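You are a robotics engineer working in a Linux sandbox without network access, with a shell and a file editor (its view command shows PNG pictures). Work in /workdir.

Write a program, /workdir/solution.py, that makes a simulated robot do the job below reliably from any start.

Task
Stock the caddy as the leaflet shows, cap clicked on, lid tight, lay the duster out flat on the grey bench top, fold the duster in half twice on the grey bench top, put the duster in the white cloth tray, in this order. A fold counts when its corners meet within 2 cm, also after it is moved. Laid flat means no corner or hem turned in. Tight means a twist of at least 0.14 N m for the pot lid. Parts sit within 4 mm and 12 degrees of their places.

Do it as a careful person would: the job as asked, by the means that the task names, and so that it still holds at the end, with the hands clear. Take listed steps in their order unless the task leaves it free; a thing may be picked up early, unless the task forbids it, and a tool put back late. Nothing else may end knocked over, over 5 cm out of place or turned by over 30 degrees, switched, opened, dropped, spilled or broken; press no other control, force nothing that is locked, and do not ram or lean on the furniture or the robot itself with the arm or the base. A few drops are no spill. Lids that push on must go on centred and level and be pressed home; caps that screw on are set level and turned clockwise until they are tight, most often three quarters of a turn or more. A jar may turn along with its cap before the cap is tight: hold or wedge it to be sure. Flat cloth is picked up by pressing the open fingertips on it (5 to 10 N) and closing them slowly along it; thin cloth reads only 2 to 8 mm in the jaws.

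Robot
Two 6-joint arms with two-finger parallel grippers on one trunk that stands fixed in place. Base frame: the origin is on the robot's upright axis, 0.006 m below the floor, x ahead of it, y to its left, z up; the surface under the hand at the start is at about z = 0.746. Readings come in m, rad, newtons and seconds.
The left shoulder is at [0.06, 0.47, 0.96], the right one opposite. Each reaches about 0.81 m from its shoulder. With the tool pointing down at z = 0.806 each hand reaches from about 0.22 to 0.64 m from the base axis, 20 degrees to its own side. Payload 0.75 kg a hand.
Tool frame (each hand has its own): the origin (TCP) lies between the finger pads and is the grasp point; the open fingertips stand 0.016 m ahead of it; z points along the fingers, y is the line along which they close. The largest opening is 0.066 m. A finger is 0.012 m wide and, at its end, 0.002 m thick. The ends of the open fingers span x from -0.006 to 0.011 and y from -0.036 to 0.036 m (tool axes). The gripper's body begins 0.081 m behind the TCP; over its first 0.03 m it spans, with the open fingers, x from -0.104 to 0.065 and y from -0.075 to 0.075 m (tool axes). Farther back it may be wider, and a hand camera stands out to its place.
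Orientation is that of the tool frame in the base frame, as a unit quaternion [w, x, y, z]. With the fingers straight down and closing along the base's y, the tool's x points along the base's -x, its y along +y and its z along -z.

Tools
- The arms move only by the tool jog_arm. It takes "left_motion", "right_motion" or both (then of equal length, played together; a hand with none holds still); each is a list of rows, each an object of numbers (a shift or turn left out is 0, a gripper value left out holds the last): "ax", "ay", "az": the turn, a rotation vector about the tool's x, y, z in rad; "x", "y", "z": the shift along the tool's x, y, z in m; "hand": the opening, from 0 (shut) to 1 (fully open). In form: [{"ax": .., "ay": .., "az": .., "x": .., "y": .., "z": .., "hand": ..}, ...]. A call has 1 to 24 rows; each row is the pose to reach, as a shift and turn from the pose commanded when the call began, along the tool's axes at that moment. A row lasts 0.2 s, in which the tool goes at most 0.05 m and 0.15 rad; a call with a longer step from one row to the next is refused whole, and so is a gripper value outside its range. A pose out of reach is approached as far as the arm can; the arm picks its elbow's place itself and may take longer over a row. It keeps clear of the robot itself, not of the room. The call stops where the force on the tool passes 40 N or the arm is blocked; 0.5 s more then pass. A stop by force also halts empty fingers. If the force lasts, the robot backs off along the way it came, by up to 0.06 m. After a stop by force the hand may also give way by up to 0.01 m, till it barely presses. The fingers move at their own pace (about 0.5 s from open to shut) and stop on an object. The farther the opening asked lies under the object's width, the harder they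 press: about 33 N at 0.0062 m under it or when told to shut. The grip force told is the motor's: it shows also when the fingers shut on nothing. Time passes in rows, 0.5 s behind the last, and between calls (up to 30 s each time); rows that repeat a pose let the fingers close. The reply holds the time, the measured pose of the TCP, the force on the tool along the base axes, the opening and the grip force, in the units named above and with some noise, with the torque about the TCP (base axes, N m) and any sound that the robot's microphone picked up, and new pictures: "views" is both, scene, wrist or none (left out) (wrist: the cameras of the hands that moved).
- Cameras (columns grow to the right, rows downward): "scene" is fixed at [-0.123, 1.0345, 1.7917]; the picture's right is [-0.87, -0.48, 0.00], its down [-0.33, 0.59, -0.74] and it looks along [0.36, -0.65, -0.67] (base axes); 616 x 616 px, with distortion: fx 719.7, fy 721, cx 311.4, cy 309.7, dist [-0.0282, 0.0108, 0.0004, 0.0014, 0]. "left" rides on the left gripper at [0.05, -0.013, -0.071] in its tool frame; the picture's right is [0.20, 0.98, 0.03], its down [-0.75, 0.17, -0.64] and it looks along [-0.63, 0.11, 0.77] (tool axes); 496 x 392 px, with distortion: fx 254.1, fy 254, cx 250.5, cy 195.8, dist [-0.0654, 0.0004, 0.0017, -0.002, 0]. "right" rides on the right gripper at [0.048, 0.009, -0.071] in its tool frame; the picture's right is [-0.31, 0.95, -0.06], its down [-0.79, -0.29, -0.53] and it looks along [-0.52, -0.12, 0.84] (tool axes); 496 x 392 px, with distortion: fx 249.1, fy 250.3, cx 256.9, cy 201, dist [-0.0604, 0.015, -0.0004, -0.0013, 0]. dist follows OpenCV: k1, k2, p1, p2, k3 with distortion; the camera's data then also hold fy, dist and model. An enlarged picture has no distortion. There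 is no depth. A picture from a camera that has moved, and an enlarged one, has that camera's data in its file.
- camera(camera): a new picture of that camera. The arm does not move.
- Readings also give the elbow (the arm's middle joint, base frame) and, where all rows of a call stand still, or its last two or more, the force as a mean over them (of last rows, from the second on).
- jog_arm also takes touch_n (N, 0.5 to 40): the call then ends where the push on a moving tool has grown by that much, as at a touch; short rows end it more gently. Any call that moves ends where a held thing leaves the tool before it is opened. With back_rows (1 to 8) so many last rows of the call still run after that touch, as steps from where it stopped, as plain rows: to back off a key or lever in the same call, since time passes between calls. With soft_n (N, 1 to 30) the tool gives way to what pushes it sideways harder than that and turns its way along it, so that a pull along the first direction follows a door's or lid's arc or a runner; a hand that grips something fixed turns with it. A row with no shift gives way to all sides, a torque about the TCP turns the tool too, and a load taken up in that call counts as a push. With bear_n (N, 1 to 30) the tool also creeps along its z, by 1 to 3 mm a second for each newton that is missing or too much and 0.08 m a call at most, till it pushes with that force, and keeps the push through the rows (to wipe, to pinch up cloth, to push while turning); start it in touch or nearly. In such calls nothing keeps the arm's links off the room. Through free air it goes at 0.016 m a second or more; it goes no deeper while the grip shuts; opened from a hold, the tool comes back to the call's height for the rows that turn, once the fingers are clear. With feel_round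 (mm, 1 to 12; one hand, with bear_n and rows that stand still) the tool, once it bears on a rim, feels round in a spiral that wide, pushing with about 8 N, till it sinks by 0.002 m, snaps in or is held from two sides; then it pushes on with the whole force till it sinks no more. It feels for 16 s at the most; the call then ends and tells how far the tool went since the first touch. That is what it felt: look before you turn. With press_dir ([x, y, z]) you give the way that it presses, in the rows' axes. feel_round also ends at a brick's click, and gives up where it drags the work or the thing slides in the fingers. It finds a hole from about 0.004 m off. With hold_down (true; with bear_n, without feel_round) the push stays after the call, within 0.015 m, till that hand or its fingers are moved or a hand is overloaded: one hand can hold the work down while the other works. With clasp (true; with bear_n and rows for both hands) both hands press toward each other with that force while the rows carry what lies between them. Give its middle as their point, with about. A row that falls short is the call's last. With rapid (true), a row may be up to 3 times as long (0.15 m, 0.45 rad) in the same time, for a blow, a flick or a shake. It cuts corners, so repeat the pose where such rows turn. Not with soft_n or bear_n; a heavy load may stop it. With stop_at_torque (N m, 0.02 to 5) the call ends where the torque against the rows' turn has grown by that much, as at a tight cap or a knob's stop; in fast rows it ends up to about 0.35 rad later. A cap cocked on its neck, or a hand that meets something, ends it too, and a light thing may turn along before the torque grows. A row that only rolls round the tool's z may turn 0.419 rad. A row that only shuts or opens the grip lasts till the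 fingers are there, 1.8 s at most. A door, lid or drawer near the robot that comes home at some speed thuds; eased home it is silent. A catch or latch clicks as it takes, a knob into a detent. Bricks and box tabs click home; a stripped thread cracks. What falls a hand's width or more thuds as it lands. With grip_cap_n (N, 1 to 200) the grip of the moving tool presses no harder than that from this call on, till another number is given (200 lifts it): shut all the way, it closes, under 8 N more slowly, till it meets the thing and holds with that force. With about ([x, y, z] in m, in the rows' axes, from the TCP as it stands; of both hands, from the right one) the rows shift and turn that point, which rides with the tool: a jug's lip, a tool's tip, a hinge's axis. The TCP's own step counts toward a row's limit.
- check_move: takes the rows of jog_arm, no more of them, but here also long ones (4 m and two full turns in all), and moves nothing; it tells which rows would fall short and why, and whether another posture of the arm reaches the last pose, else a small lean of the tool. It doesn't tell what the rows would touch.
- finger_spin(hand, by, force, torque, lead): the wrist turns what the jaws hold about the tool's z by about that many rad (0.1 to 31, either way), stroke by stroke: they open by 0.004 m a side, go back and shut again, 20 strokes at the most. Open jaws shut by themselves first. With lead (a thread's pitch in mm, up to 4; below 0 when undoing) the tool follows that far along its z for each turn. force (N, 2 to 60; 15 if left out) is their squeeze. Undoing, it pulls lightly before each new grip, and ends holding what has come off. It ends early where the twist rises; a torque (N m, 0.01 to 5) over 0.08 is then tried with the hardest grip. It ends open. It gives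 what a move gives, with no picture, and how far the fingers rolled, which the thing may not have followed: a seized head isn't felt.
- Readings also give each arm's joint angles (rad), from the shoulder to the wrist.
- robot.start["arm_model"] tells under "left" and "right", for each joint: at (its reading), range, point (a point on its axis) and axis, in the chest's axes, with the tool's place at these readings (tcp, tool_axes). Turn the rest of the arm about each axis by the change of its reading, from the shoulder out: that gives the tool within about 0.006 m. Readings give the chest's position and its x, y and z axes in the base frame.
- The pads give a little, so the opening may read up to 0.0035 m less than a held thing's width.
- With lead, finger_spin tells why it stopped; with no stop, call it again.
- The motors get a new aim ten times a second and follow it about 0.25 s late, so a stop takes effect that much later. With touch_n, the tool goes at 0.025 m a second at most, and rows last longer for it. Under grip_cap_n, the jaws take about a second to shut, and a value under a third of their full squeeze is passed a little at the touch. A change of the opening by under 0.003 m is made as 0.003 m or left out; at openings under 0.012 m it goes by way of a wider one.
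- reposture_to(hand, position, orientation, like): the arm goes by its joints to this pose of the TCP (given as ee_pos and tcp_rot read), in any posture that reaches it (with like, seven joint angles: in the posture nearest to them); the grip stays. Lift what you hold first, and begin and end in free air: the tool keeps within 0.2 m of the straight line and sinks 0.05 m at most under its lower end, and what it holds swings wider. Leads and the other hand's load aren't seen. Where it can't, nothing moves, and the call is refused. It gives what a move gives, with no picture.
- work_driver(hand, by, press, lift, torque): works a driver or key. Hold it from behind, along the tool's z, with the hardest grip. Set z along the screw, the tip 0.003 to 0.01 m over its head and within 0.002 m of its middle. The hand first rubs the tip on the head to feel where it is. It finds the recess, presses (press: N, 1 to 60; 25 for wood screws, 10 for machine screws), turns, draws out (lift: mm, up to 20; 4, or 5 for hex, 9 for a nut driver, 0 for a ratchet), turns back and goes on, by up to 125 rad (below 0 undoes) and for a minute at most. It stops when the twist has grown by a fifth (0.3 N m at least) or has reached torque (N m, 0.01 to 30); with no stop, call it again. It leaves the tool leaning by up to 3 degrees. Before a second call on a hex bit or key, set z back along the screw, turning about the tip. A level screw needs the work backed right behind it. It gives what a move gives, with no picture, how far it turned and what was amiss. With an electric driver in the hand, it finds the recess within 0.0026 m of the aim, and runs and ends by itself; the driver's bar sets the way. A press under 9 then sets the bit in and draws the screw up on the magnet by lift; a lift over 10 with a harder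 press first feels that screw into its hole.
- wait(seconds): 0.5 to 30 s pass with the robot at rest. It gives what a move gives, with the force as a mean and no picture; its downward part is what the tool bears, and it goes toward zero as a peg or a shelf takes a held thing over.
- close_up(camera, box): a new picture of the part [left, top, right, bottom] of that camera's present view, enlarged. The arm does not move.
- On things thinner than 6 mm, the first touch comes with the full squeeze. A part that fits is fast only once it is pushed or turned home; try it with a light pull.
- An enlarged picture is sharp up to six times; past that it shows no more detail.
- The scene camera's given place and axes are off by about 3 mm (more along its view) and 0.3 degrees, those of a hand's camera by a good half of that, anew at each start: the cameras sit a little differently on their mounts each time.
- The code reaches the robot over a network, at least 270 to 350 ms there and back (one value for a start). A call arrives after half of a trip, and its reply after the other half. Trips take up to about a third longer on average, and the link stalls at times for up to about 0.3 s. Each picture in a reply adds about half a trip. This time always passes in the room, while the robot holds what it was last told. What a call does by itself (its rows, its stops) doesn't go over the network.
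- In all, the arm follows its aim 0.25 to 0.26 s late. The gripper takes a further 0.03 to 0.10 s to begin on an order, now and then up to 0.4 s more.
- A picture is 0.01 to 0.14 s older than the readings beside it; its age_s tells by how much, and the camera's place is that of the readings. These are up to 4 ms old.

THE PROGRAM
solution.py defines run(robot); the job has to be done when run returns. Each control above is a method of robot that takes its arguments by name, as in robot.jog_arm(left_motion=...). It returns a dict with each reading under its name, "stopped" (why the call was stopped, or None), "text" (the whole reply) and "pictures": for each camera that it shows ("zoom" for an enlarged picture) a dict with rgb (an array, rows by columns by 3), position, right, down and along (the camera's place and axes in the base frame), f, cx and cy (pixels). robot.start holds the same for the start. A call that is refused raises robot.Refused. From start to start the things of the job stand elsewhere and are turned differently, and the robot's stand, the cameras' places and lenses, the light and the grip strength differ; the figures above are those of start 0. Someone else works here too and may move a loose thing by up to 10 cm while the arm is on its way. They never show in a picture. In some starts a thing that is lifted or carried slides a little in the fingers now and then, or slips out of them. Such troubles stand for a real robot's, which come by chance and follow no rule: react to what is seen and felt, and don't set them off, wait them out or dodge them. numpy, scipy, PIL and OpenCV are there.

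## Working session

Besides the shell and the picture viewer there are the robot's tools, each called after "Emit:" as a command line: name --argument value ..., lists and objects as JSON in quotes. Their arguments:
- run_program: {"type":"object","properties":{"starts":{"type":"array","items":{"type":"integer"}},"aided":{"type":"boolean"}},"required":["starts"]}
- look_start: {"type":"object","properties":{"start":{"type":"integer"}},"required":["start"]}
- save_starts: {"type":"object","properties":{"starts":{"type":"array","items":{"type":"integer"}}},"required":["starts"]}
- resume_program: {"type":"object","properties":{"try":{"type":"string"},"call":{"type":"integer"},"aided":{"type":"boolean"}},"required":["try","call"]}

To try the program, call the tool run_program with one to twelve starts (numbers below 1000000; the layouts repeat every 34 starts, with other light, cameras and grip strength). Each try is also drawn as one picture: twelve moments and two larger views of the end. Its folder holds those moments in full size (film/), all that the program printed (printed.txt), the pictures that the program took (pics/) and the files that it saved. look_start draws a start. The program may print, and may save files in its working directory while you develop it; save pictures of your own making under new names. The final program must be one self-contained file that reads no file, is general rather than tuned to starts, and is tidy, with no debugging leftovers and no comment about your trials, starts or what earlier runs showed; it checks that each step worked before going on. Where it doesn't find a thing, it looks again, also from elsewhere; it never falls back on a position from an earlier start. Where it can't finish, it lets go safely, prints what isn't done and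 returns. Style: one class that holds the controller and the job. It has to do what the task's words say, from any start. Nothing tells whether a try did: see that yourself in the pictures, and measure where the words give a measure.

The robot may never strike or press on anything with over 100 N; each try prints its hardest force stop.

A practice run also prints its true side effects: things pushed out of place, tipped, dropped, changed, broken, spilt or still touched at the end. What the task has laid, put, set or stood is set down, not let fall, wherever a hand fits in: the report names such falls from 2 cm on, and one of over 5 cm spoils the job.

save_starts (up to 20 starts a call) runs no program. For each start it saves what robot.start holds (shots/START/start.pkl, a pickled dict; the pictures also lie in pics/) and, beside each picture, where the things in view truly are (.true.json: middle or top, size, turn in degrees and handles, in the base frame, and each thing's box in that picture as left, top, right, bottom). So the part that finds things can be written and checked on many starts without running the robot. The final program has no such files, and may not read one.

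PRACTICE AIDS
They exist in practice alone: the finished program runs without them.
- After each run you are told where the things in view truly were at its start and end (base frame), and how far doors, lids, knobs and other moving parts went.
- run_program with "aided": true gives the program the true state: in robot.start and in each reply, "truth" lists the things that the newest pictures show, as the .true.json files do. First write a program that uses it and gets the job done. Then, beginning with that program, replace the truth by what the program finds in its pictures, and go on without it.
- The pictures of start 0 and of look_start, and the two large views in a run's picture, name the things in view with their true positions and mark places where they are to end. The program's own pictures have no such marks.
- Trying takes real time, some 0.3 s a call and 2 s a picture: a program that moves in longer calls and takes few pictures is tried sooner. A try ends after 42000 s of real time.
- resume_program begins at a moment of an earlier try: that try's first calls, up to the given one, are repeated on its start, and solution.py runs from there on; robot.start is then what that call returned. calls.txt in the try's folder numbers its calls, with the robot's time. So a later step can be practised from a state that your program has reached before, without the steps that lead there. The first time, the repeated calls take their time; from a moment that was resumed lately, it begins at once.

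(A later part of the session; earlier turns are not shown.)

```bash
cd /workdir && cat src/70_cloth.py | head -520
```

```text
    # ------------------------------------------------------------ room for the duster

    def towed(self, name, shift):
        """Where the caddy comes to stand when it is towed by the can or the pot's lid; it swings in behind them."""
        hitch, caddy = self.seat(name)[:3, 3], self.place["caddy"]
        swerve = wrap(bearing(shift) - bearing(hitch - caddy[:3, 3])) * (1 - np.exp(-length(shift) / 0.14))
        return shifted(hinge(about_z(swerve), hitch) @ caddy, shift)

    def towing(self, name, shift):
        """How to tow the caddy by the can or the pot's lid: (tool pose, opening) or None."""
        hand, here, skip = self.stocker, self.place["caddy"], (name, SEATS[name][0])
        holds = [self.best_hold(hand, (name, grip_of(TOW_AT[name], lean)), skip) for lean in LEANS]
        self.move_caddy(self.towed(name, shift))
        options = [(ease + later - 0.5 * np.arccos(-tool[2, 2]), tool, width) for ease, tool, width in filter(None, holds)
                   for later in [self.ease(hand, shifted(tool, shift), width, skip)] if later is not None
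                   and joint_room(self.posture(hand, shifted(tool, shift + TOW_LAG * unit(shift)))) > -0.06
                   and np.abs(self.posture(hand, tool) - self.posture(hand, shifted(tool, shift))).max() < 1.3]
        self.move_caddy(here)
        return max(options, key=lambda option: option[0])[1:] if options else None

    def tow_caddy(self, name, shift, tool, width):
        hand, before = self.stocker, self.seat(name)[:3, 3]
        if self.caddy_home is None:
            self.caddy_home = self.place["caddy"]
        self.travel(hand, self.posture(hand, shifted(tool, 0.085 * UP)), width)
        self.track_caddy(self.look(hand, self.caddy_corners()))
        tool = shifted(tool, self.seat(name)[:3, 3] - before)
        self.approach(hand, tool, (0.01, 0.0))
        self.close_on(hand, name, self.seat(name))
        self.held[hand] = None
        self.lost["caddy"] = self.place["caddy"][:3, 3]
        self.slide(hand, shifted(tool, shift + TOW_LAG * unit(shift)), 0.01, touching=True)
        self.note('towed', name, shift, (self.tool(hand) - shifted(tool, shift))[:3, 3] * 1000, self.force(hand))  #D
        self.move_caddy(self.towed(name, shift))
        self.slide(hand, self.tool(hand), touching=True)
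        self.set_jaws(hand, width)
        self.slide(hand, self.within_reach(hand, self.tool(hand)[:3, :3], self.tips(hand)[:3, 3] + 0.09 * UP, True))
        self.refind_caddy()
        del self.lost["caddy"]
        self.note('   now', self.place["caddy"][:3, 3], [(n, self.true(n)['centre'][2], self.true(n)['tilt'], self.true(n)['yaw']) for n in ('can', 'oil', 'cap', 'lid', 'pot', 'caddy') if self.true(n)])  #D

    def tows(self):
        """The tows that keep the caddy on the bench and clear of the other things: (part to hold, shift)."""
        others = set(self.place) - {"caddy", "duster", *self.seated}
        hitches = ["can"] * ("can" in self.seated) + ["lid"] * bool(self.lid_turn)

        def gaps(caddy):
            edge = even_ring(self.caddy_corners(caddy)[:4], 0.02)
            return np.array([self.bench_margin(edge).min(), *(distance_to(thing, self.place[thing], edge).min() for thing in others)])

        least = np.clip(gaps(self.place["caddy"]) - 0.005, 0.008, 0.03)
        for name, way in itertools.product(hitches, np.arange(-5, 6) * 0.15):
            for far in np.arange(0.04, 0.33, 0.03):
                shift = far * np.sign(HOLES[SEATS[name][0]][0]) * heading(bearing(self.place["caddy"][:, 0]) + way)
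                if (gaps(self.towed(name, shift)) < least).any():
                    break
                yield name, shift

    def tow_toward(self, astray):
        """Tow the caddy to where it is least astray, if that is much better than where it stands."""
        tows = sorted((tow for tow in self.tows() if astray(self.towed(*tow)) < astray(self.place["caddy"]) - 0.02),
                      key=lambda tow: astray(self.towed(*tow)))
        tow = next(((*tow, *towing) for tow in tows[:20] for towing in [self.towing(*tow)] if towing), None)
        if tow:
            self.tow_caddy(*tow)

    def draw_near(self, name):
        """Tow the caddy so that a part's seat comes into easier reach."""
        spot = carry(inverse(self.place["caddy"]), self.seat(name)[:3, 3])
        self.tow_toward(lambda caddy: abs(length(flat(carry(caddy, spot) - SHOULDER[self.stocker])) - 0.6))

    def choose_site(self, tows):
        """Choose where the duster is to lie flat; gives the tow that makes room for it there, or None."""
        sites = np.array([pose(about_z(yaw), spot) for yaw in np.arange(-3, 4) * 0.1
                          for spot in level_grid(np.array([0.44, -0.02, self.level]), 0.15, 0.015).reshape(-1, 3)
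                          if abs(spot[0] - 0.44) < 0.07])

        def placed(points):
            return np.vstack(points) @ sites[:, :3, :3].transpose(0, 2, 1) + sites[:, None, :3, 3] + 0.003 * UP

        def crowding(name, frame, points, enough):
            gaps = distance_to(name, frame, points.reshape(-1, 3)).reshape(len(sites), -1).min(1)
            return np.maximum(enough - gaps, 0) ** 2 + 4 * np.maximum(0.025 - gaps, 0) ** 2

        rims = placed([even_ring(box_corners(size)[:4], 0.0447) + 0.02 * (size[0] > size[1]) * EX
                       for size in (DUSTER_SIZE, DUSTER_SIZE[[1, 0, 2]], 0.4 * DUSTER_SIZE)])
        laid = placed([even_ring(box_corners(DUSTER_SIZE + 0.016 * EX)[:4], 0.024) - 0.014 * EX])
        fingers, wrists = (placed([(x, SENSE[hand] * y, 0) for x in (-0.09, -0.035, 0.02, 0.075) for hand in HANDS]) for y in (0.215, 0.25))
        reach = length(flat(placed([(0.11, -0.145 * SENSE[hand], 0) for hand in HANDS]) - list(SHOULDER.values()))).max(1)
        crowded = (sum(weight * crowding(name, self.place[name], points, enough)
                       for weight, points, enough in ((0.6, rims, 0.06), (0.6, fingers, 0.06), (5, laid, 0.025))
                       for name in ("tray", "rest", "leaflet") if name in self.place)
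                   + 2 * np.maximum(0.035 - self.bench_margin(rims).min(1), 0) ** 2 + 0.5 * np.maximum(reach - 0.58, 0) ** 2
                   + 3 * np.maximum(0.265 - rims[..., 0].min(1), 0) ** 2)
        options = []
        for name, shift in [("can", np.zeros(3)), *tows]:
            caddy = self.towed(name, shift)
            total = crowded + 0.6 * crowding("caddy", caddy, rims, 0.11) + 0.6 * crowding("caddy", caddy, wrists, 0.1)
            cost = 0.0004 * shift.any() + 0.002 * length(shift) + 0.001 * length(caddy[:3, 0] - self.place["caddy"][:3, 0])
            options.append((total.min() + cost, name, shift, sites[total.argmin()]))
        for cost, name, shift, self.site in sorted(options, key=lambda option: option[0]):
            self.note('site', cost * 1e3, shift, self.site[:3, 3], bearing(self.site[:, 0]))  #D
            if not shift.any():
                return None
            towing = self.towing(name, shift)
            if towing:
                return name, shift, *towing

    def clear_site(self):
        """Choose where the duster is to be spread, and draw the caddy aside while it is in the way."""
        self.park(self.caddy_corners())
        self.find_tray()
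        for left in range(3, -1, -1):
            tow = self.choose_site(self.tows() if left else ())
            if not tow:
                return
            self.tow_caddy(*tow)

    def return_caddy(self):
        """Draw the caddy back to where it stood before it was towed."""
        for _ in range(0 if self.caddy_home is None else 3):
            self.tow_toward(lambda caddy: length(self.caddy_corners(caddy) - self.caddy_corners(self.caddy_home)).mean())

    # ------------------------------------------------------------ handling cloth

    def cloth_chart(self, views, grid):
        """For places on the bench: 1 where the duster shows, -1 where a view shows bare ground, else 0."""
        cloth, bare = 0.0, 0.0
        for view in views:
            share, (_, saturation, value) = tint(view, "cloth").copy(), cv2.split(view["hsv"])
            for name in {"rest", "oil", "rod", "brush"} & set(self.place):
                hull = cv2.convexHull(project(view, self.extent(name, margin=0.004)).clip(-9999, 9999).astype(np.int32))
                cv2.fillConvexPoly(share, hull * (np.abs(hull).max() < 9999), 0)
            pixels, printed = project(view, grid), self.on_leaflet(view, grid.reshape(-1, 3)).reshape(grid.shape[:-1])
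            cloth = np.maximum(cloth, sample(share, pixels) * ~printed)
            bare = np.maximum(bare, sample(cv2.erode(ramp(value, 0.64, 0.76) * ramp(saturation, 0.28, 0.18), np.ones((3, 3))), pixels))
        return cloth * (self.bench_margin(grid) > -0.04) * (1 - bare) - bare

    def see_duster(self):
        """The duster's rim on the bench, as both hands' cameras see it from above; each sees what the other's fingers hide."""
        for half in (0.3, 0.45, 0.45, 0.3):
            centre, goals = flat(self.place["duster"][:3, 3]) + self.level * UP, {}
            apart = 0.125 if self.hangs and not self.pulls else 0.08
            for hand, aside in zip(HANDS, centre + [(-0.135, apart, 0.0), (0.015, -apart, 0.0)]):
                q = self.outlook(hand, aside, 0.4, SENSE[hand] * np.pi / 2 - bearing(aside - SHOULDER[hand]))
                goals[hand] = self.resting_posture(hand) if q is None else q
            self.go(goals, dict.fromkeys(HANDS, OPENING))
            views, grid = [self.look(hand) for hand in HANDS], level_grid(centre, half, 0.0015)
            rim = rim_of(np.maximum(self.cloth_chart(views, grid + 0.002 * UP), 0), grid)
            if rim is not None:
                self.place["duster"] = pose(self.place["duster"][:3, :3], (rim.min(0) + rim.max(0)) / 2)
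                if length(self.place["duster"][:3, 3] - centre) < 0.08:
                    self.cloth_note(views, rim)  #D
                    return rim
        raise RuntimeError("the duster was not found")

    def tips(self, hand):
        """The pose of the fingertips."""
        return self.tool(hand) @ pose(np.eye(3), TIPS)

    def next_posture(self, hand, tips, last):
        """The posture a step from the last that has the fingertips at a pose, turned from it as little as the joints allow."""
        def misfit(q):
            return six_of(inverse(tips) @ self.tool(hand, q) @ pose(np.eye(3), TIPS)) * np.repeat([1.0, 100.0], 3)

        q, last = self.posture(hand, tips @ pose(np.eye(3), -TIPS)), np.clip(last, *SWEEP_RANGE)
        low, high = np.clip([last - 0.3, last + 0.3], *SWEEP_RANGE)
        return q if ((low < q) & (q < high)).all() else least_squares(misfit, last, bounds=(low, high), ftol=1e-4).x

    def joint_rows(self, rows):
        """The joint paths that take the fingertips through rows of stances."""
        paths = {hand: [] for hand in rows[0]}
        for stances, (hand, path) in itertools.product(rows, paths.items()):
            path.append(self.next_posture(hand, stances[hand], [self.q[hand], *path][-1]))
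        return paths

    def sweep_rows(self, stops, step):
        """The stances, row by row, that take the fingertips of one or both hands in step through some poses."""
        stops = [{hand: self.tips(hand) for hand in stops[0]}, *stops]
        moves = np.array([[six_of(inverse(a[hand]) @ b[hand]) for hand in a] for a, b in zip(stops, stops[1:])])
        rows = np.r_[0, np.cumsum(np.maximum(length(moves[..., :3]) / 0.12, length(moves[..., 3:]) / step).max(1) + 1e-6)]
        parts = np.interp(self.eased(rows[-1]) * rows[-1], rows, range(len(rows)))
        return [{hand: between(stops[i][hand], stops[i + 1][hand], part - i) for hand in stops[0]}
                for part in parts for i in [min(int(part), len(moves) - 1)]]

    def sweep(self, stops, step=0.02, widths=None, touching=True):
        self.follow(self.joint_rows(self.sweep_rows(stops, step)), widths, touching)

    def stances(self, hand, spot, ways, moves=(), width=0.05):
        """Poses of fingertips that stand level round a spot, close along one of some ways and can make some moves.

        Gives (merit, the pose and those that it moves to), the best first.
        """
        options = []
        for way, flip, lean in itertools.product(np.atleast_2d(ways), (-1, 1), np.arange(-6, 7) * 0.14):
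            path = [move @ pose(pointing_down(bearing(way) + flip * np.pi / 2, lean), spot) for move in (np.eye(4), *moves)]
            tools = [tips @ pose(np.eye(3), -TIPS) for tips in path]
            eases = list(itertools.takewhile(lambda ease: ease is not None, (self.ease(hand, tool, width, ()) for tool in tools)))
            if len(eases) == len(tools) and np.abs(np.diff([self.posture(hand, tool) for tool in tools], axis=0)).max(initial=0) < 2.6:
                options.append((np.mean(eases) - 0.6 * abs(lean) - 0.3 * SENSE[hand] * path[0][1, 0], path))
        return sorted(options, key=lambda option: -option[0])

    def postures(self, stances):
        return {hand: self.posture(hand, tips @ pose(np.eye(3), -TIPS)) for hand, tips in stances.items()}

    def pair_up(self, options):
        """The best stances of both hands that keep them apart: (merit, poses) or None."""
        for pair in sorted(itertools.product(*options.values()), key=lambda pair: -pair[0][0] - pair[1][0])[:400]:
            stops = [dict(zip(options, stop)) for stop in zip(pair[0][1], pair[1][1])]
            if all(self.hand_gap(self.postures(stop)) > 0.025 for stop in stops):
                return pair[0][0] + pair[1][0], stops[0]
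        return None

    def press(self, rows, widths, force):
        """Take the fingertips through rows of stances and openings while they bear on the bench."""
        aims = {hand: self.lead(hand, path) + [self.strain(hand, q, force * ramp(i, -1, 1)) for i, q in enumerate(path)]
                for hand, path in self.joint_rows(rows).items()}
        self.play(aims, dict.fromkeys(aims, widths))

    def stroke(self, stances, widths, force, outward=None):
        """Move the fingertips along the cloth: both alike, or the outward one while the other stays."""
        self.press([self.raised(stances, 0.0, outward, width / 2) for width in widths], widths, force)

    def holds_cloth(self, hand):
        return 0.00125 < self.width(hand) < 0.02

    def check_hold(self, hands):
        if not all(map(self.holds_cloth, hands)):
            raise RuntimeError("the duster slipped out of the fingers")

    @staticmethod
    def raised(stances, height, moves=None, part=1.0):
        return {hand: shifted(tips, height * UP + part * (moves or {}).get(hand, 0.0)) for hand, tips in stances.items()}

    def standby(self, hand):
        """A posture that leaves the site to the other arm."""
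        return self.resting_posture(hand, away_from=carry(self.site, box_corners((0.3, 0.36, 0.3))))

    def hover_over(self, stances, width, beside=False):
        """Go to some poses of the fingertips; a hand that goes alone sends the other away, unless it is to work beside it."""
< truncated lines 242-290 >
...ck_hold(stances)
        return stances, width

    def rub(self, stances, frame, goal, width, force):
        """Draw and turn the fingertips, and the cloth under them, along the bench as a frame goes to a goal."""
        step = six_of(inverse(frame) @ goal)
        parts = np.r_[0, 0, self.eased(max(length(step[3:]) / 0.014, length(step[:3]) / 0.09))]
        self.touch_down(stances, width)
        self.press([{hand: between(frame, goal, part) @ inverse(frame) @ tips for hand, tips in stances.items()}
                    for part in parts], width, force)
        self.sweep([self.raised({hand: self.tips(hand) for hand in stances}, 0.07)], touching=False)

    # ------------------------------------------------------------ spreading

    def site_corner(self, hand, side, inset=0.0):
        """A corner of the site: side is -1 for the near edge and 1 for the far one."""
        return carry(self.site, (DUSTER_SIZE / 2 - inset) * [side, -SENSE[hand], 0])

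    def loose_side(self):
        """The side of the site where the duster has been stretched least."""
        return -self.hem[2] if self.hem else -1

    def draw_corner(self, rim, jobs, pinned=False):
        """Of some jobs, each a point of the rim and a goal, do the longest: slide that corner of the duster there.

        If it is to be pinned, the other hand holds its far end down meanwhile.
        """
        options = []
        for share, (index, goal), hand in itertools.product((1.0, 0.6, 0.3), jobs, HANDS):
            if share < 1 and any(length(option[3]) > 0.04 for option in options):
                break
            inward = unit(rim[index - 15] + rim[(index + 15) % len(rim)] - 2 * rim[index])
            spot = rim[index] + 0.014 * inward
            move = share * (goal - spot)
            options += [(merit + 10 * length(move) + (length(move) > 0.04) - 0.5 * abs(path[0][:3, 1] @ inward), hand, path[0], move)
                        for merit, path in self.stances(hand, spot, ANY_WAY, [pose(np.eye(3), part * move) for part in (0.5, 1.0)])]
        if not options:
            raise RuntimeError("the duster is out of reach")
        _, hand, tips, move = max(options, key=lambda option: option[0] - pinned * 0.4 * np.sign(SENSE[option[1]] * option[3][1]))
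        self.note('PULL', hand, tips[:2, 3], move[:2], pinned)  #D
        self.pulls += 1
        self.take_aim({hand: tips}, rim)
        self.place["duster"] = shifted(self.place["duster"], move / 2)
        end = rim[(rim @ move).argmin()]
        pair = pinned and SENSE[hand] * move[1] < 0 and self.pair_up({hand: [(0.0, [tips])], OTHER[hand]: self.stances(
            OTHER[hand], end + 0.02 * unit(rim.mean(0) - end), ANY_WAY)})
        if pair:
            pin = {OTHER[hand]: pair[1][OTHER[hand]]}
            self.hover_over(self.raised(pair[1], 0.07), 0.012)
            self.touch_down(pair[1], 0.012)
            self.press([pin] * 3, 0.012, 7.0)
        self.rub({hand: tips}, tips, shifted(tips, move), 0.012, 3.0)
        if pair:
            self.sweep([self.raised(pin, 0.07)], touching=False)

    def pull_out(self, rim):
        """Draw an end of a heap's loose side toward its corner of the site, and farther if the heap has not opened."""
        inset = 0.035 - 0.02 * np.clip(self.pulls - 1, 0, 2) * EY
        side = self.loose_side() * (-1) ** (self.pulls // 4)
        self.draw_corner(rim, [((rim @ self.site[:3, :3] @ [side, -0.6 * SENSE[hand], 0]).argmax(), self.site_corner(hand, side, inset))
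                               for hand in HANDS], self.pulls > 2 and ring_area(rim) < 0.6 * DUSTER_AREA)

    @staticmethod
    def corner_hold(hand, tips, outward, way, hanging, twist=0.0):
        """The orientation of a hand that has pinched a corner along its diagonal, as the duster lies (0) or hangs (1).

        The hem leads along a way.  A twist above zero tightens the hem, one below zero the duster's side.
        """
        aside = -SENSE[hand] * np.sign(way[0]) * np.cross(UP, way)
        diagonal = unit((1 - twist) * way + (1 + twist) * aside)
        return (turn((hanging * np.pi / 2 + max(twist, 0.0)) * np.cross(way, UP))
                @ turn(hanging * np.pi / 2 * np.cross(UP, diagonal)) @ swing(outward, diagonal) @ tips[:3, :3])

    def hems(self, rim):
        """Pairs of corners that may end a hem, the likeliest first.

        A heap is best taken by its near side, and a duster that has been spread by its best hem, if it can be
        the one that hung lowest.  The more pulls have been in vain, the less is asked of a pair, and chance
        keeps a vain choice from lasting.
        """
        options, spread = [], 1.0 if self.hangs else ramp(ring_area(rim) / DUSTER_AREA, 0.62, 0.8)
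        vain, widths = max(self.pulls - (1 if self.hangs else 3), 0), DUSTER_SIZE[:2]
        for first, second in itertools.permutations(rim_corners(rim), 2):
            apart, inward = length(second[0] - first[0]), unit(np.cross(UP, second[0] - first[0]))
            ahead = inward @ self.site[:3, 0]
            beyond = -((rim - first[0]) @ inward).min()
            bent = length(np.linspace(first[0], second[0], 20)[:, None] - rim).min(1).mean()
            as_hem = (first[3] + second[3] + 1.5 * np.exp(-((apart + 0.005 - widths) / 0.022) ** 2).max() - 60 * bent
                      - 0.8 * self.repeats * (ahead * self.loose_side() > 0.7)
                      - 0.25 * ahead * self.loose_side() + 0.3 * (1 if apart > 0.31 else min(ahead, 0))
                      + self.random.normal(0, min(0.08 * self.hangs, 0.6)))
            score = spread * as_hem + (1 - spread) * (2 * ahead + 1.5 * ramp(apart, 0.22, 0.27) - 1) - 25 * beyond
            if (widths.min() - 0.045 - 0.03 * min(vain, 3) < apart < 0.37 + 0.05 * vain and beyond < 0.06 + 0.02 * vain
                    and score > 0.9 - 0.2 * self.pulls - vain):
                options.append((score, first, second))
                self.note('hem', score, first[0][:2], first[3], second[0][:2], second[3])  #D
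        return [option[1:] for option in sorted(options, key=lambda option: -option[0])]

    def hem_grips(self, rim, first, second):
        """How to take a hem by its corners: stances, the ways to the tips and the side of the site for it; or None."""
        inward, options, outward = unit(np.cross(UP, second[0] - first[0])), {}, {}
        side, apart = 1 if inward @ self.site[:3, 0] < -0.5 else -1, length(first[0] - second[0])
        for hand, (tip, *edges, square) in zip(HANDS[::-side], [(first[0], first[2], first[1], first[3]), second]):
            for hem, flank in [(unit(first[0] + second[0] - 2 * tip), inward), edges][int(square >= 0.4):]:
                outward[hand] = -unit(hem + flank)
                spots = tip + 0.002 * (hem - flank) - np.outer(np.arange(0.0255, 0.052, 0.0028), outward[hand])
                depths = np.minimum(ring_depth(rim, spots), ring_depth(rim, spots - 0.02 * outward[hand])).clip(max=0.012)
                if depths.max() > 0.008:
                    break
            spot = spots[depths.argmax()] - 0.0325 * outward[hand]
            goal = carry(self.hem_line(side, DUSTER_SIZE[int(apart < 0.31)]), [-0.015 * side, -SENSE[hand] * (apart / 2 - 0.03), 0])
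            options[hand] = self.stances(hand, spot, outward[hand], [pose(np.eye(3), 0.03 * outward[hand])] + [
                shifted(hinge(self.corner_hold(hand, np.eye(4), outward[hand], side * self.site[:3, 0], hanging), spot),
                        goal - spot + hanging * 0.2 * (UP - side * self.site[:3, 0])) for hanging in (1, 0)])
        pair = self.pair_up(options)
        self.note('grips', side, first[0][:2], second[0][:2], [len(s) for s in options.values()], bool(pair))  #D
        return pair and (pair[1], outward, side)

    def reach_hem(self, rim):
        """How to take the best hem in reach; or None, after a pull that brings one into reach or into sight."""
        hems = self.hems(rim)[:3]
        for corners in hems:
            grips = self.hem_grips(rim, *corners)
            if grips:
                return grips
        for near, far in (sorted((corner[0] for corner in corners), key=lambda tip: tip[0]) for corners in hems):
            if far[0] - near[0] > 0.15 and self.pulls < 2:
                return self.draw_corner(rim, [(length(rim - near).argmin(), near + 0.075 * unit((rim.mean(0) - near) * EY))])
        return self.pull_out(rim)

    def span(self):
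        return length(self.tips("left")[:3, 3] - self.tips("right")[:3, 3])

    def hem_poses(self, line, span, back, height, hanging, twist=0.0):
        """The poses of fingertips that hold a hem so far back from a frame's y axis, where it is to lie, and so high."""
        poses, (stances, outward, side) = {}, self.hem
        for hand in HANDS:
            spot = carry(line, [-side * (HEM_INSET + back), -SENSE[hand] * span / 2, height])
            for part in np.linspace(hanging, 0, 8):
                poses[hand] = pose(self.corner_hold(hand, stances[hand], outward[hand], side * line[:3, 0], part, twist), spot)
                q = self.posture(hand, self.within_reach(hand, poses[hand][:3, :3], spot))
                if (self.clearance(hand, q, 0.0, ("duster", "bench")) > 0.012
                        and carry(self.tool(hand, q), hand_points(0.0))[:, 2].min() > self.level + min(0.015, height - 0.01)):
                    break
            if part < hanging: self.note('   less hanging', hand, back, height, hanging, part)  #D
        return poses

    def hem_line(self, side, depth=DUSTER_SIZE[0]):
        """Where on a side of the site the held hem is to lie when so much cloth hangs from it."""
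        spare = (depth - DUSTER_SIZE[0]) / 2
        return self.site @ pose(np.eye(3), [side * (DUSTER_SIZE[0] + spare - 0.024) / 2 - 0.012 + (side > 0) * 1.2 * spare,
                                            np.clip(-self.site[1, 3], -abs(spare), abs(spare)), 0])

    def hang(self, stances, side):
        """Lift the duster by the corners that the hands have pinched, and stretch the hem; gives the span of the hands."""
        self.snap('pinched', self.place["duster"][:3, 3], (0.3, 0.36, 0.02))  #D
        span, widest = np.clip(self.span() - 0.015, 0.18, 0.27), max(self.span() - 0.01, 0.31)
        reached, line = 0.0, self.hem_line(side)
        self.place["duster"] = self.site
        lifted, aloft = self.raised(stances, 0.08), self.hem_poses(line, span, *ALOFT)
        midway = {hand: pose(between(lifted[hand], aloft[hand], 0.6)[:3, :3], (lifted[hand] + aloft[hand])[:3, 3] / 2) for hand in HANDS}
        apart = (midway["right"] - midway["left"])[:3, 3]
        midway = self.raised(midway, 0.06, {hand: SENSE[hand] * unit(apart) for hand in HANDS}, (span - length(apart)) / 2)
        try:
            self.sweep([lifted, midway, aloft], 0.025)
        except RuntimeError:
            if self.tips("left")[2, 3] < midway["left"][2, 3]:
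                self.sweep([lifted, self.raised(stances, 0.01)])
            raise
        while span < widest and self.span() > max(reached + 0.0108, span - 0.0075):
            self.check_hold(HANDS)
            span, reached = min(span + 0.015, widest), self.span()
            self.sweep([self.hem_poses(line, span, *ALOFT)])
            self.note('   span', span, self.span(), self.force('left'), self.force('right'))  #D
        self.snap('hanging', self.site[:3, 3], (0.2, 0.4, 0.38))  #D
        self.check_hold(HANDS)
        return self.span()

    def fling(self, line, span, depth, swing_path):
        """Swing the hanging duster, so that its lower hem lands on the far side of the site from a line, its edge leading."""
        rows = [self.hem_poses(line, span, depth - 0.024 + lead, depth + rise, 1, -0.15) for lead, rise in swing_path]
        self.sweep([self.hem_poses(line, span, *ALOFT), rows[0]], 0.02)
        self.follow(self.joint_rows(rows[1:]), touching=True, rapid=True)
        self.snap('flung', self.site[:3, 3], (0.36, 0.4, 0.1))  #D

    def lay_hem(self, line, span, width):
        """Bring the held hem down to a line, its corners trailing outward, and stroke them out by so much."""
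        self.sweep([*(self.hem_poses(line, span, *stop) for stop in LAYING),
                    self.hem_poses(line, span - 0.02, 0.005, 0.01, 0, 0.15), self.hem_poses(line, span, 0.0, 0.004, 0)], 0.012)
        self.snap('down', line[:3, 3], (0.3, span + 0.1, 0.02))  #D
        ends, side = self.hem_poses(line, span, 0.0, 0.0, 0), self.hem[2]
        ways = {hand: unit(side * line[:3, 0] - SENSE[hand] * line[:3, 1]) for hand in HANDS}
        self.stroke(ends, np.r_[0, np.linspace(0, width, 7), width], 3.0, ways)
        self.sweep([self.raised(ends, 0.07, ways, width / 2)], touching=False)

    def shed_duster(self):
        """Part the hands, and lay down what they still hold of the duster, drawing it toward the site's near corners."""
        if self.hand_gap({}) < 0.02:
            way = unit(flat(np.subtract(*(carry(self.tool(hand), -0.1 * UP) for hand in HANDS))))
            self.sweep([{hand: shifted(self.tips(hand), 0.01 * UP - 0.025 * SENSE[hand] * way) for hand in HANDS}])
        holds = {hand: self.tips(hand) for hand in HANDS if self.holds_cloth(hand)}
        if any(tips[2, 3] > self.level + 0.07 for tips in holds.values()):
            stops = [{hand: pose(swing(tips[:3, 2], -UP) @ tips[:3, :3], self.site_corner(hand, side, 0.085) + way)
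                      for hand, tips in holds.items()} for side, way in ((1, 0.25 * UP), (-1, 0.015 * UP - 0.04 * EX))]
            for hand in set(HANDS) - set(holds):
                self.go({hand: self.standby(hand)}, {})
            self.sweep(stops, 0.025)

    def spread(self, rim):
        """Hang the duster by a hem and draw it over the site; a heap with no hem is pulled wider."""
        if self.hangs >= 22:
            raise RuntimeError("the duster does not lie flat")
        grips = self.reach_hem(rim) if self.hangs or self.pulls > 1 else self.pull_out(rim)
        if not grips:
            return
        stances, outward, side = grips
        self.pulls += 1
        stances = self.take_aim(stances, rim)
        same_hem = self.hem and self.hem[2] * sum(outward.values()) @ self.site[:3, 0] > 1
        self.repeats = self.repeats + 1 if same_hem else 0
        self.hem, self.folds, self.hangs, self.pulls = grips, 0, self.hangs + 1, 0
        stances, gathered = self.pinch(stances, 0.04, 4.5, {hand: 1.5 * way for hand, way in outward.items()})
        span = self.hang(stances, side)
        depth = DUSTER_SIZE[int(span < 0.26)]
        line = self.hem_line(side, depth)
        self.note('LAY', depth, self.hangs > 1)  #D
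        for swing_path in WHIPS[:self.hangs - 1][::-1] or [SWING]:
            self.fling(line, span, depth, swing_path)
        self.lay_hem(line, span, min(gathered + 0.006, OPENING))

    # ------------------------------------------------------------ folding
```

```bash
cd /workdir && sed -n 240,292p src/70_cloth.py
```

```text
    def hover_over(self, stances, width, beside=False):
        """Go to some poses of the fingertips; a hand that goes alone sends the other away, unless it is to work beside it."""
        goals = {hand: self.posture(hand, self.within_reach(hand, tips[:3, :3], tips[:3, 3])) for hand, tips in stances.items()}
        goals.update({hand: self.standby(hand) for hand in HANDS if hand not in stances and not beside})
        self.go(goals, dict.fromkeys(stances, width))

    def take_aim(self, stances, rim):
        """Come over some stances and correct them by how each hand's own camera sees the duster's rim."""
        self.hover_over(self.raised(stances, 0.03, {hand: tips[:3, 2] for hand, tips in stances.items()}, -0.1), OPENING)
        edges, aimed = [(rim[::2] + 0.002 * UP, unit(np.roll(rim, -3, 0) - np.roll(rim, 3, 0))[::2], "cloth")], {}
        for hand, tips in stances.items():
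            view = self.look(hand)
            frame = fit_pose([view], lambda eye: edges, np.eye(4), [0, 0, 0, 0.004, 0.004, 0], (0.016, 0.012, 0.008))[0]
            grid = level_grid(tips[:3, 3], 0.012, 0.003)
            self.note('aim', hand, frame[:2, 3] * 1000, sample(tint(view, "cloth"), project(view, grid)).mean()); self.draw(view, lambda eye: edges, frame, 'aim')  #D
            if sample(tint(view, "cloth"), project(view, grid)).mean() < 0.3:
                raise RuntimeError("the duster is not where it was")
            aimed[hand] = frame @ tips
        return aimed

    def touch_down(self, stances, width, height=0.016):
        self.sweep([self.raised(stances, height)], 0.025, dict.fromkeys(stances, width), False)
        self.sweep([self.raised(stances, 0.002)], 0.008)

    def gather(self, stances, width, force, outward=None):
        """Shut the fingertips along the cloth: from both sides, or from outward to a finger that stays."""
        widths = np.r_[width, np.linspace(width, 0, 8)]
        self.stroke(stances, widths, force, outward)
        if max(map(self.width, stances)) > 0.012:
            self.press([stances] * 2, 0.0, force)
        self.press([self.raised(stances, 0.004)] * 2, 0.0, 0.0)
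        for hand in stances: self.note('pinch', hand, width, force, self.width(hand), self.force(hand), (self.tips(hand) - stances[hand])[:3, 3] * 1000, stances[hand][:2, 3] * 1000, 'lean', np.arccos(-stances[hand][2, 2]))  #D

    def pinch(self, stances, width, force, outward):
        """Take hold of flat cloth; a hand that gets too little tries again, harder and with its inner finger farther in.

        Gives the stances in which the hands end, and the widest opening that it took.
        """
        empty = stances
        for more, firm in ((0.0, 0.00205), (1.5, 0.00195), (3.0, 0.0)):
            self.touch_down(self.raised(empty, 0.0, outward, width / 2), width)
            self.gather(empty, width, force + more, outward)
            stances = {**stances, **empty}
            empty = {hand: tips for hand, tips in empty.items() if not firm < self.width(hand) < 0.02}
            if not (empty and firm):
                break
            self.stroke(empty, np.linspace(0, width, 5), 2.0, outward)
            wider = min(0.011, OPENING - width)
            empty = self.raised(empty, 0.0, {hand: way + unit(way) for hand, way in outward.items()}, -0.55 * wider)
            width += wider
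        self.check_hold(stances)
        return stances, width
```

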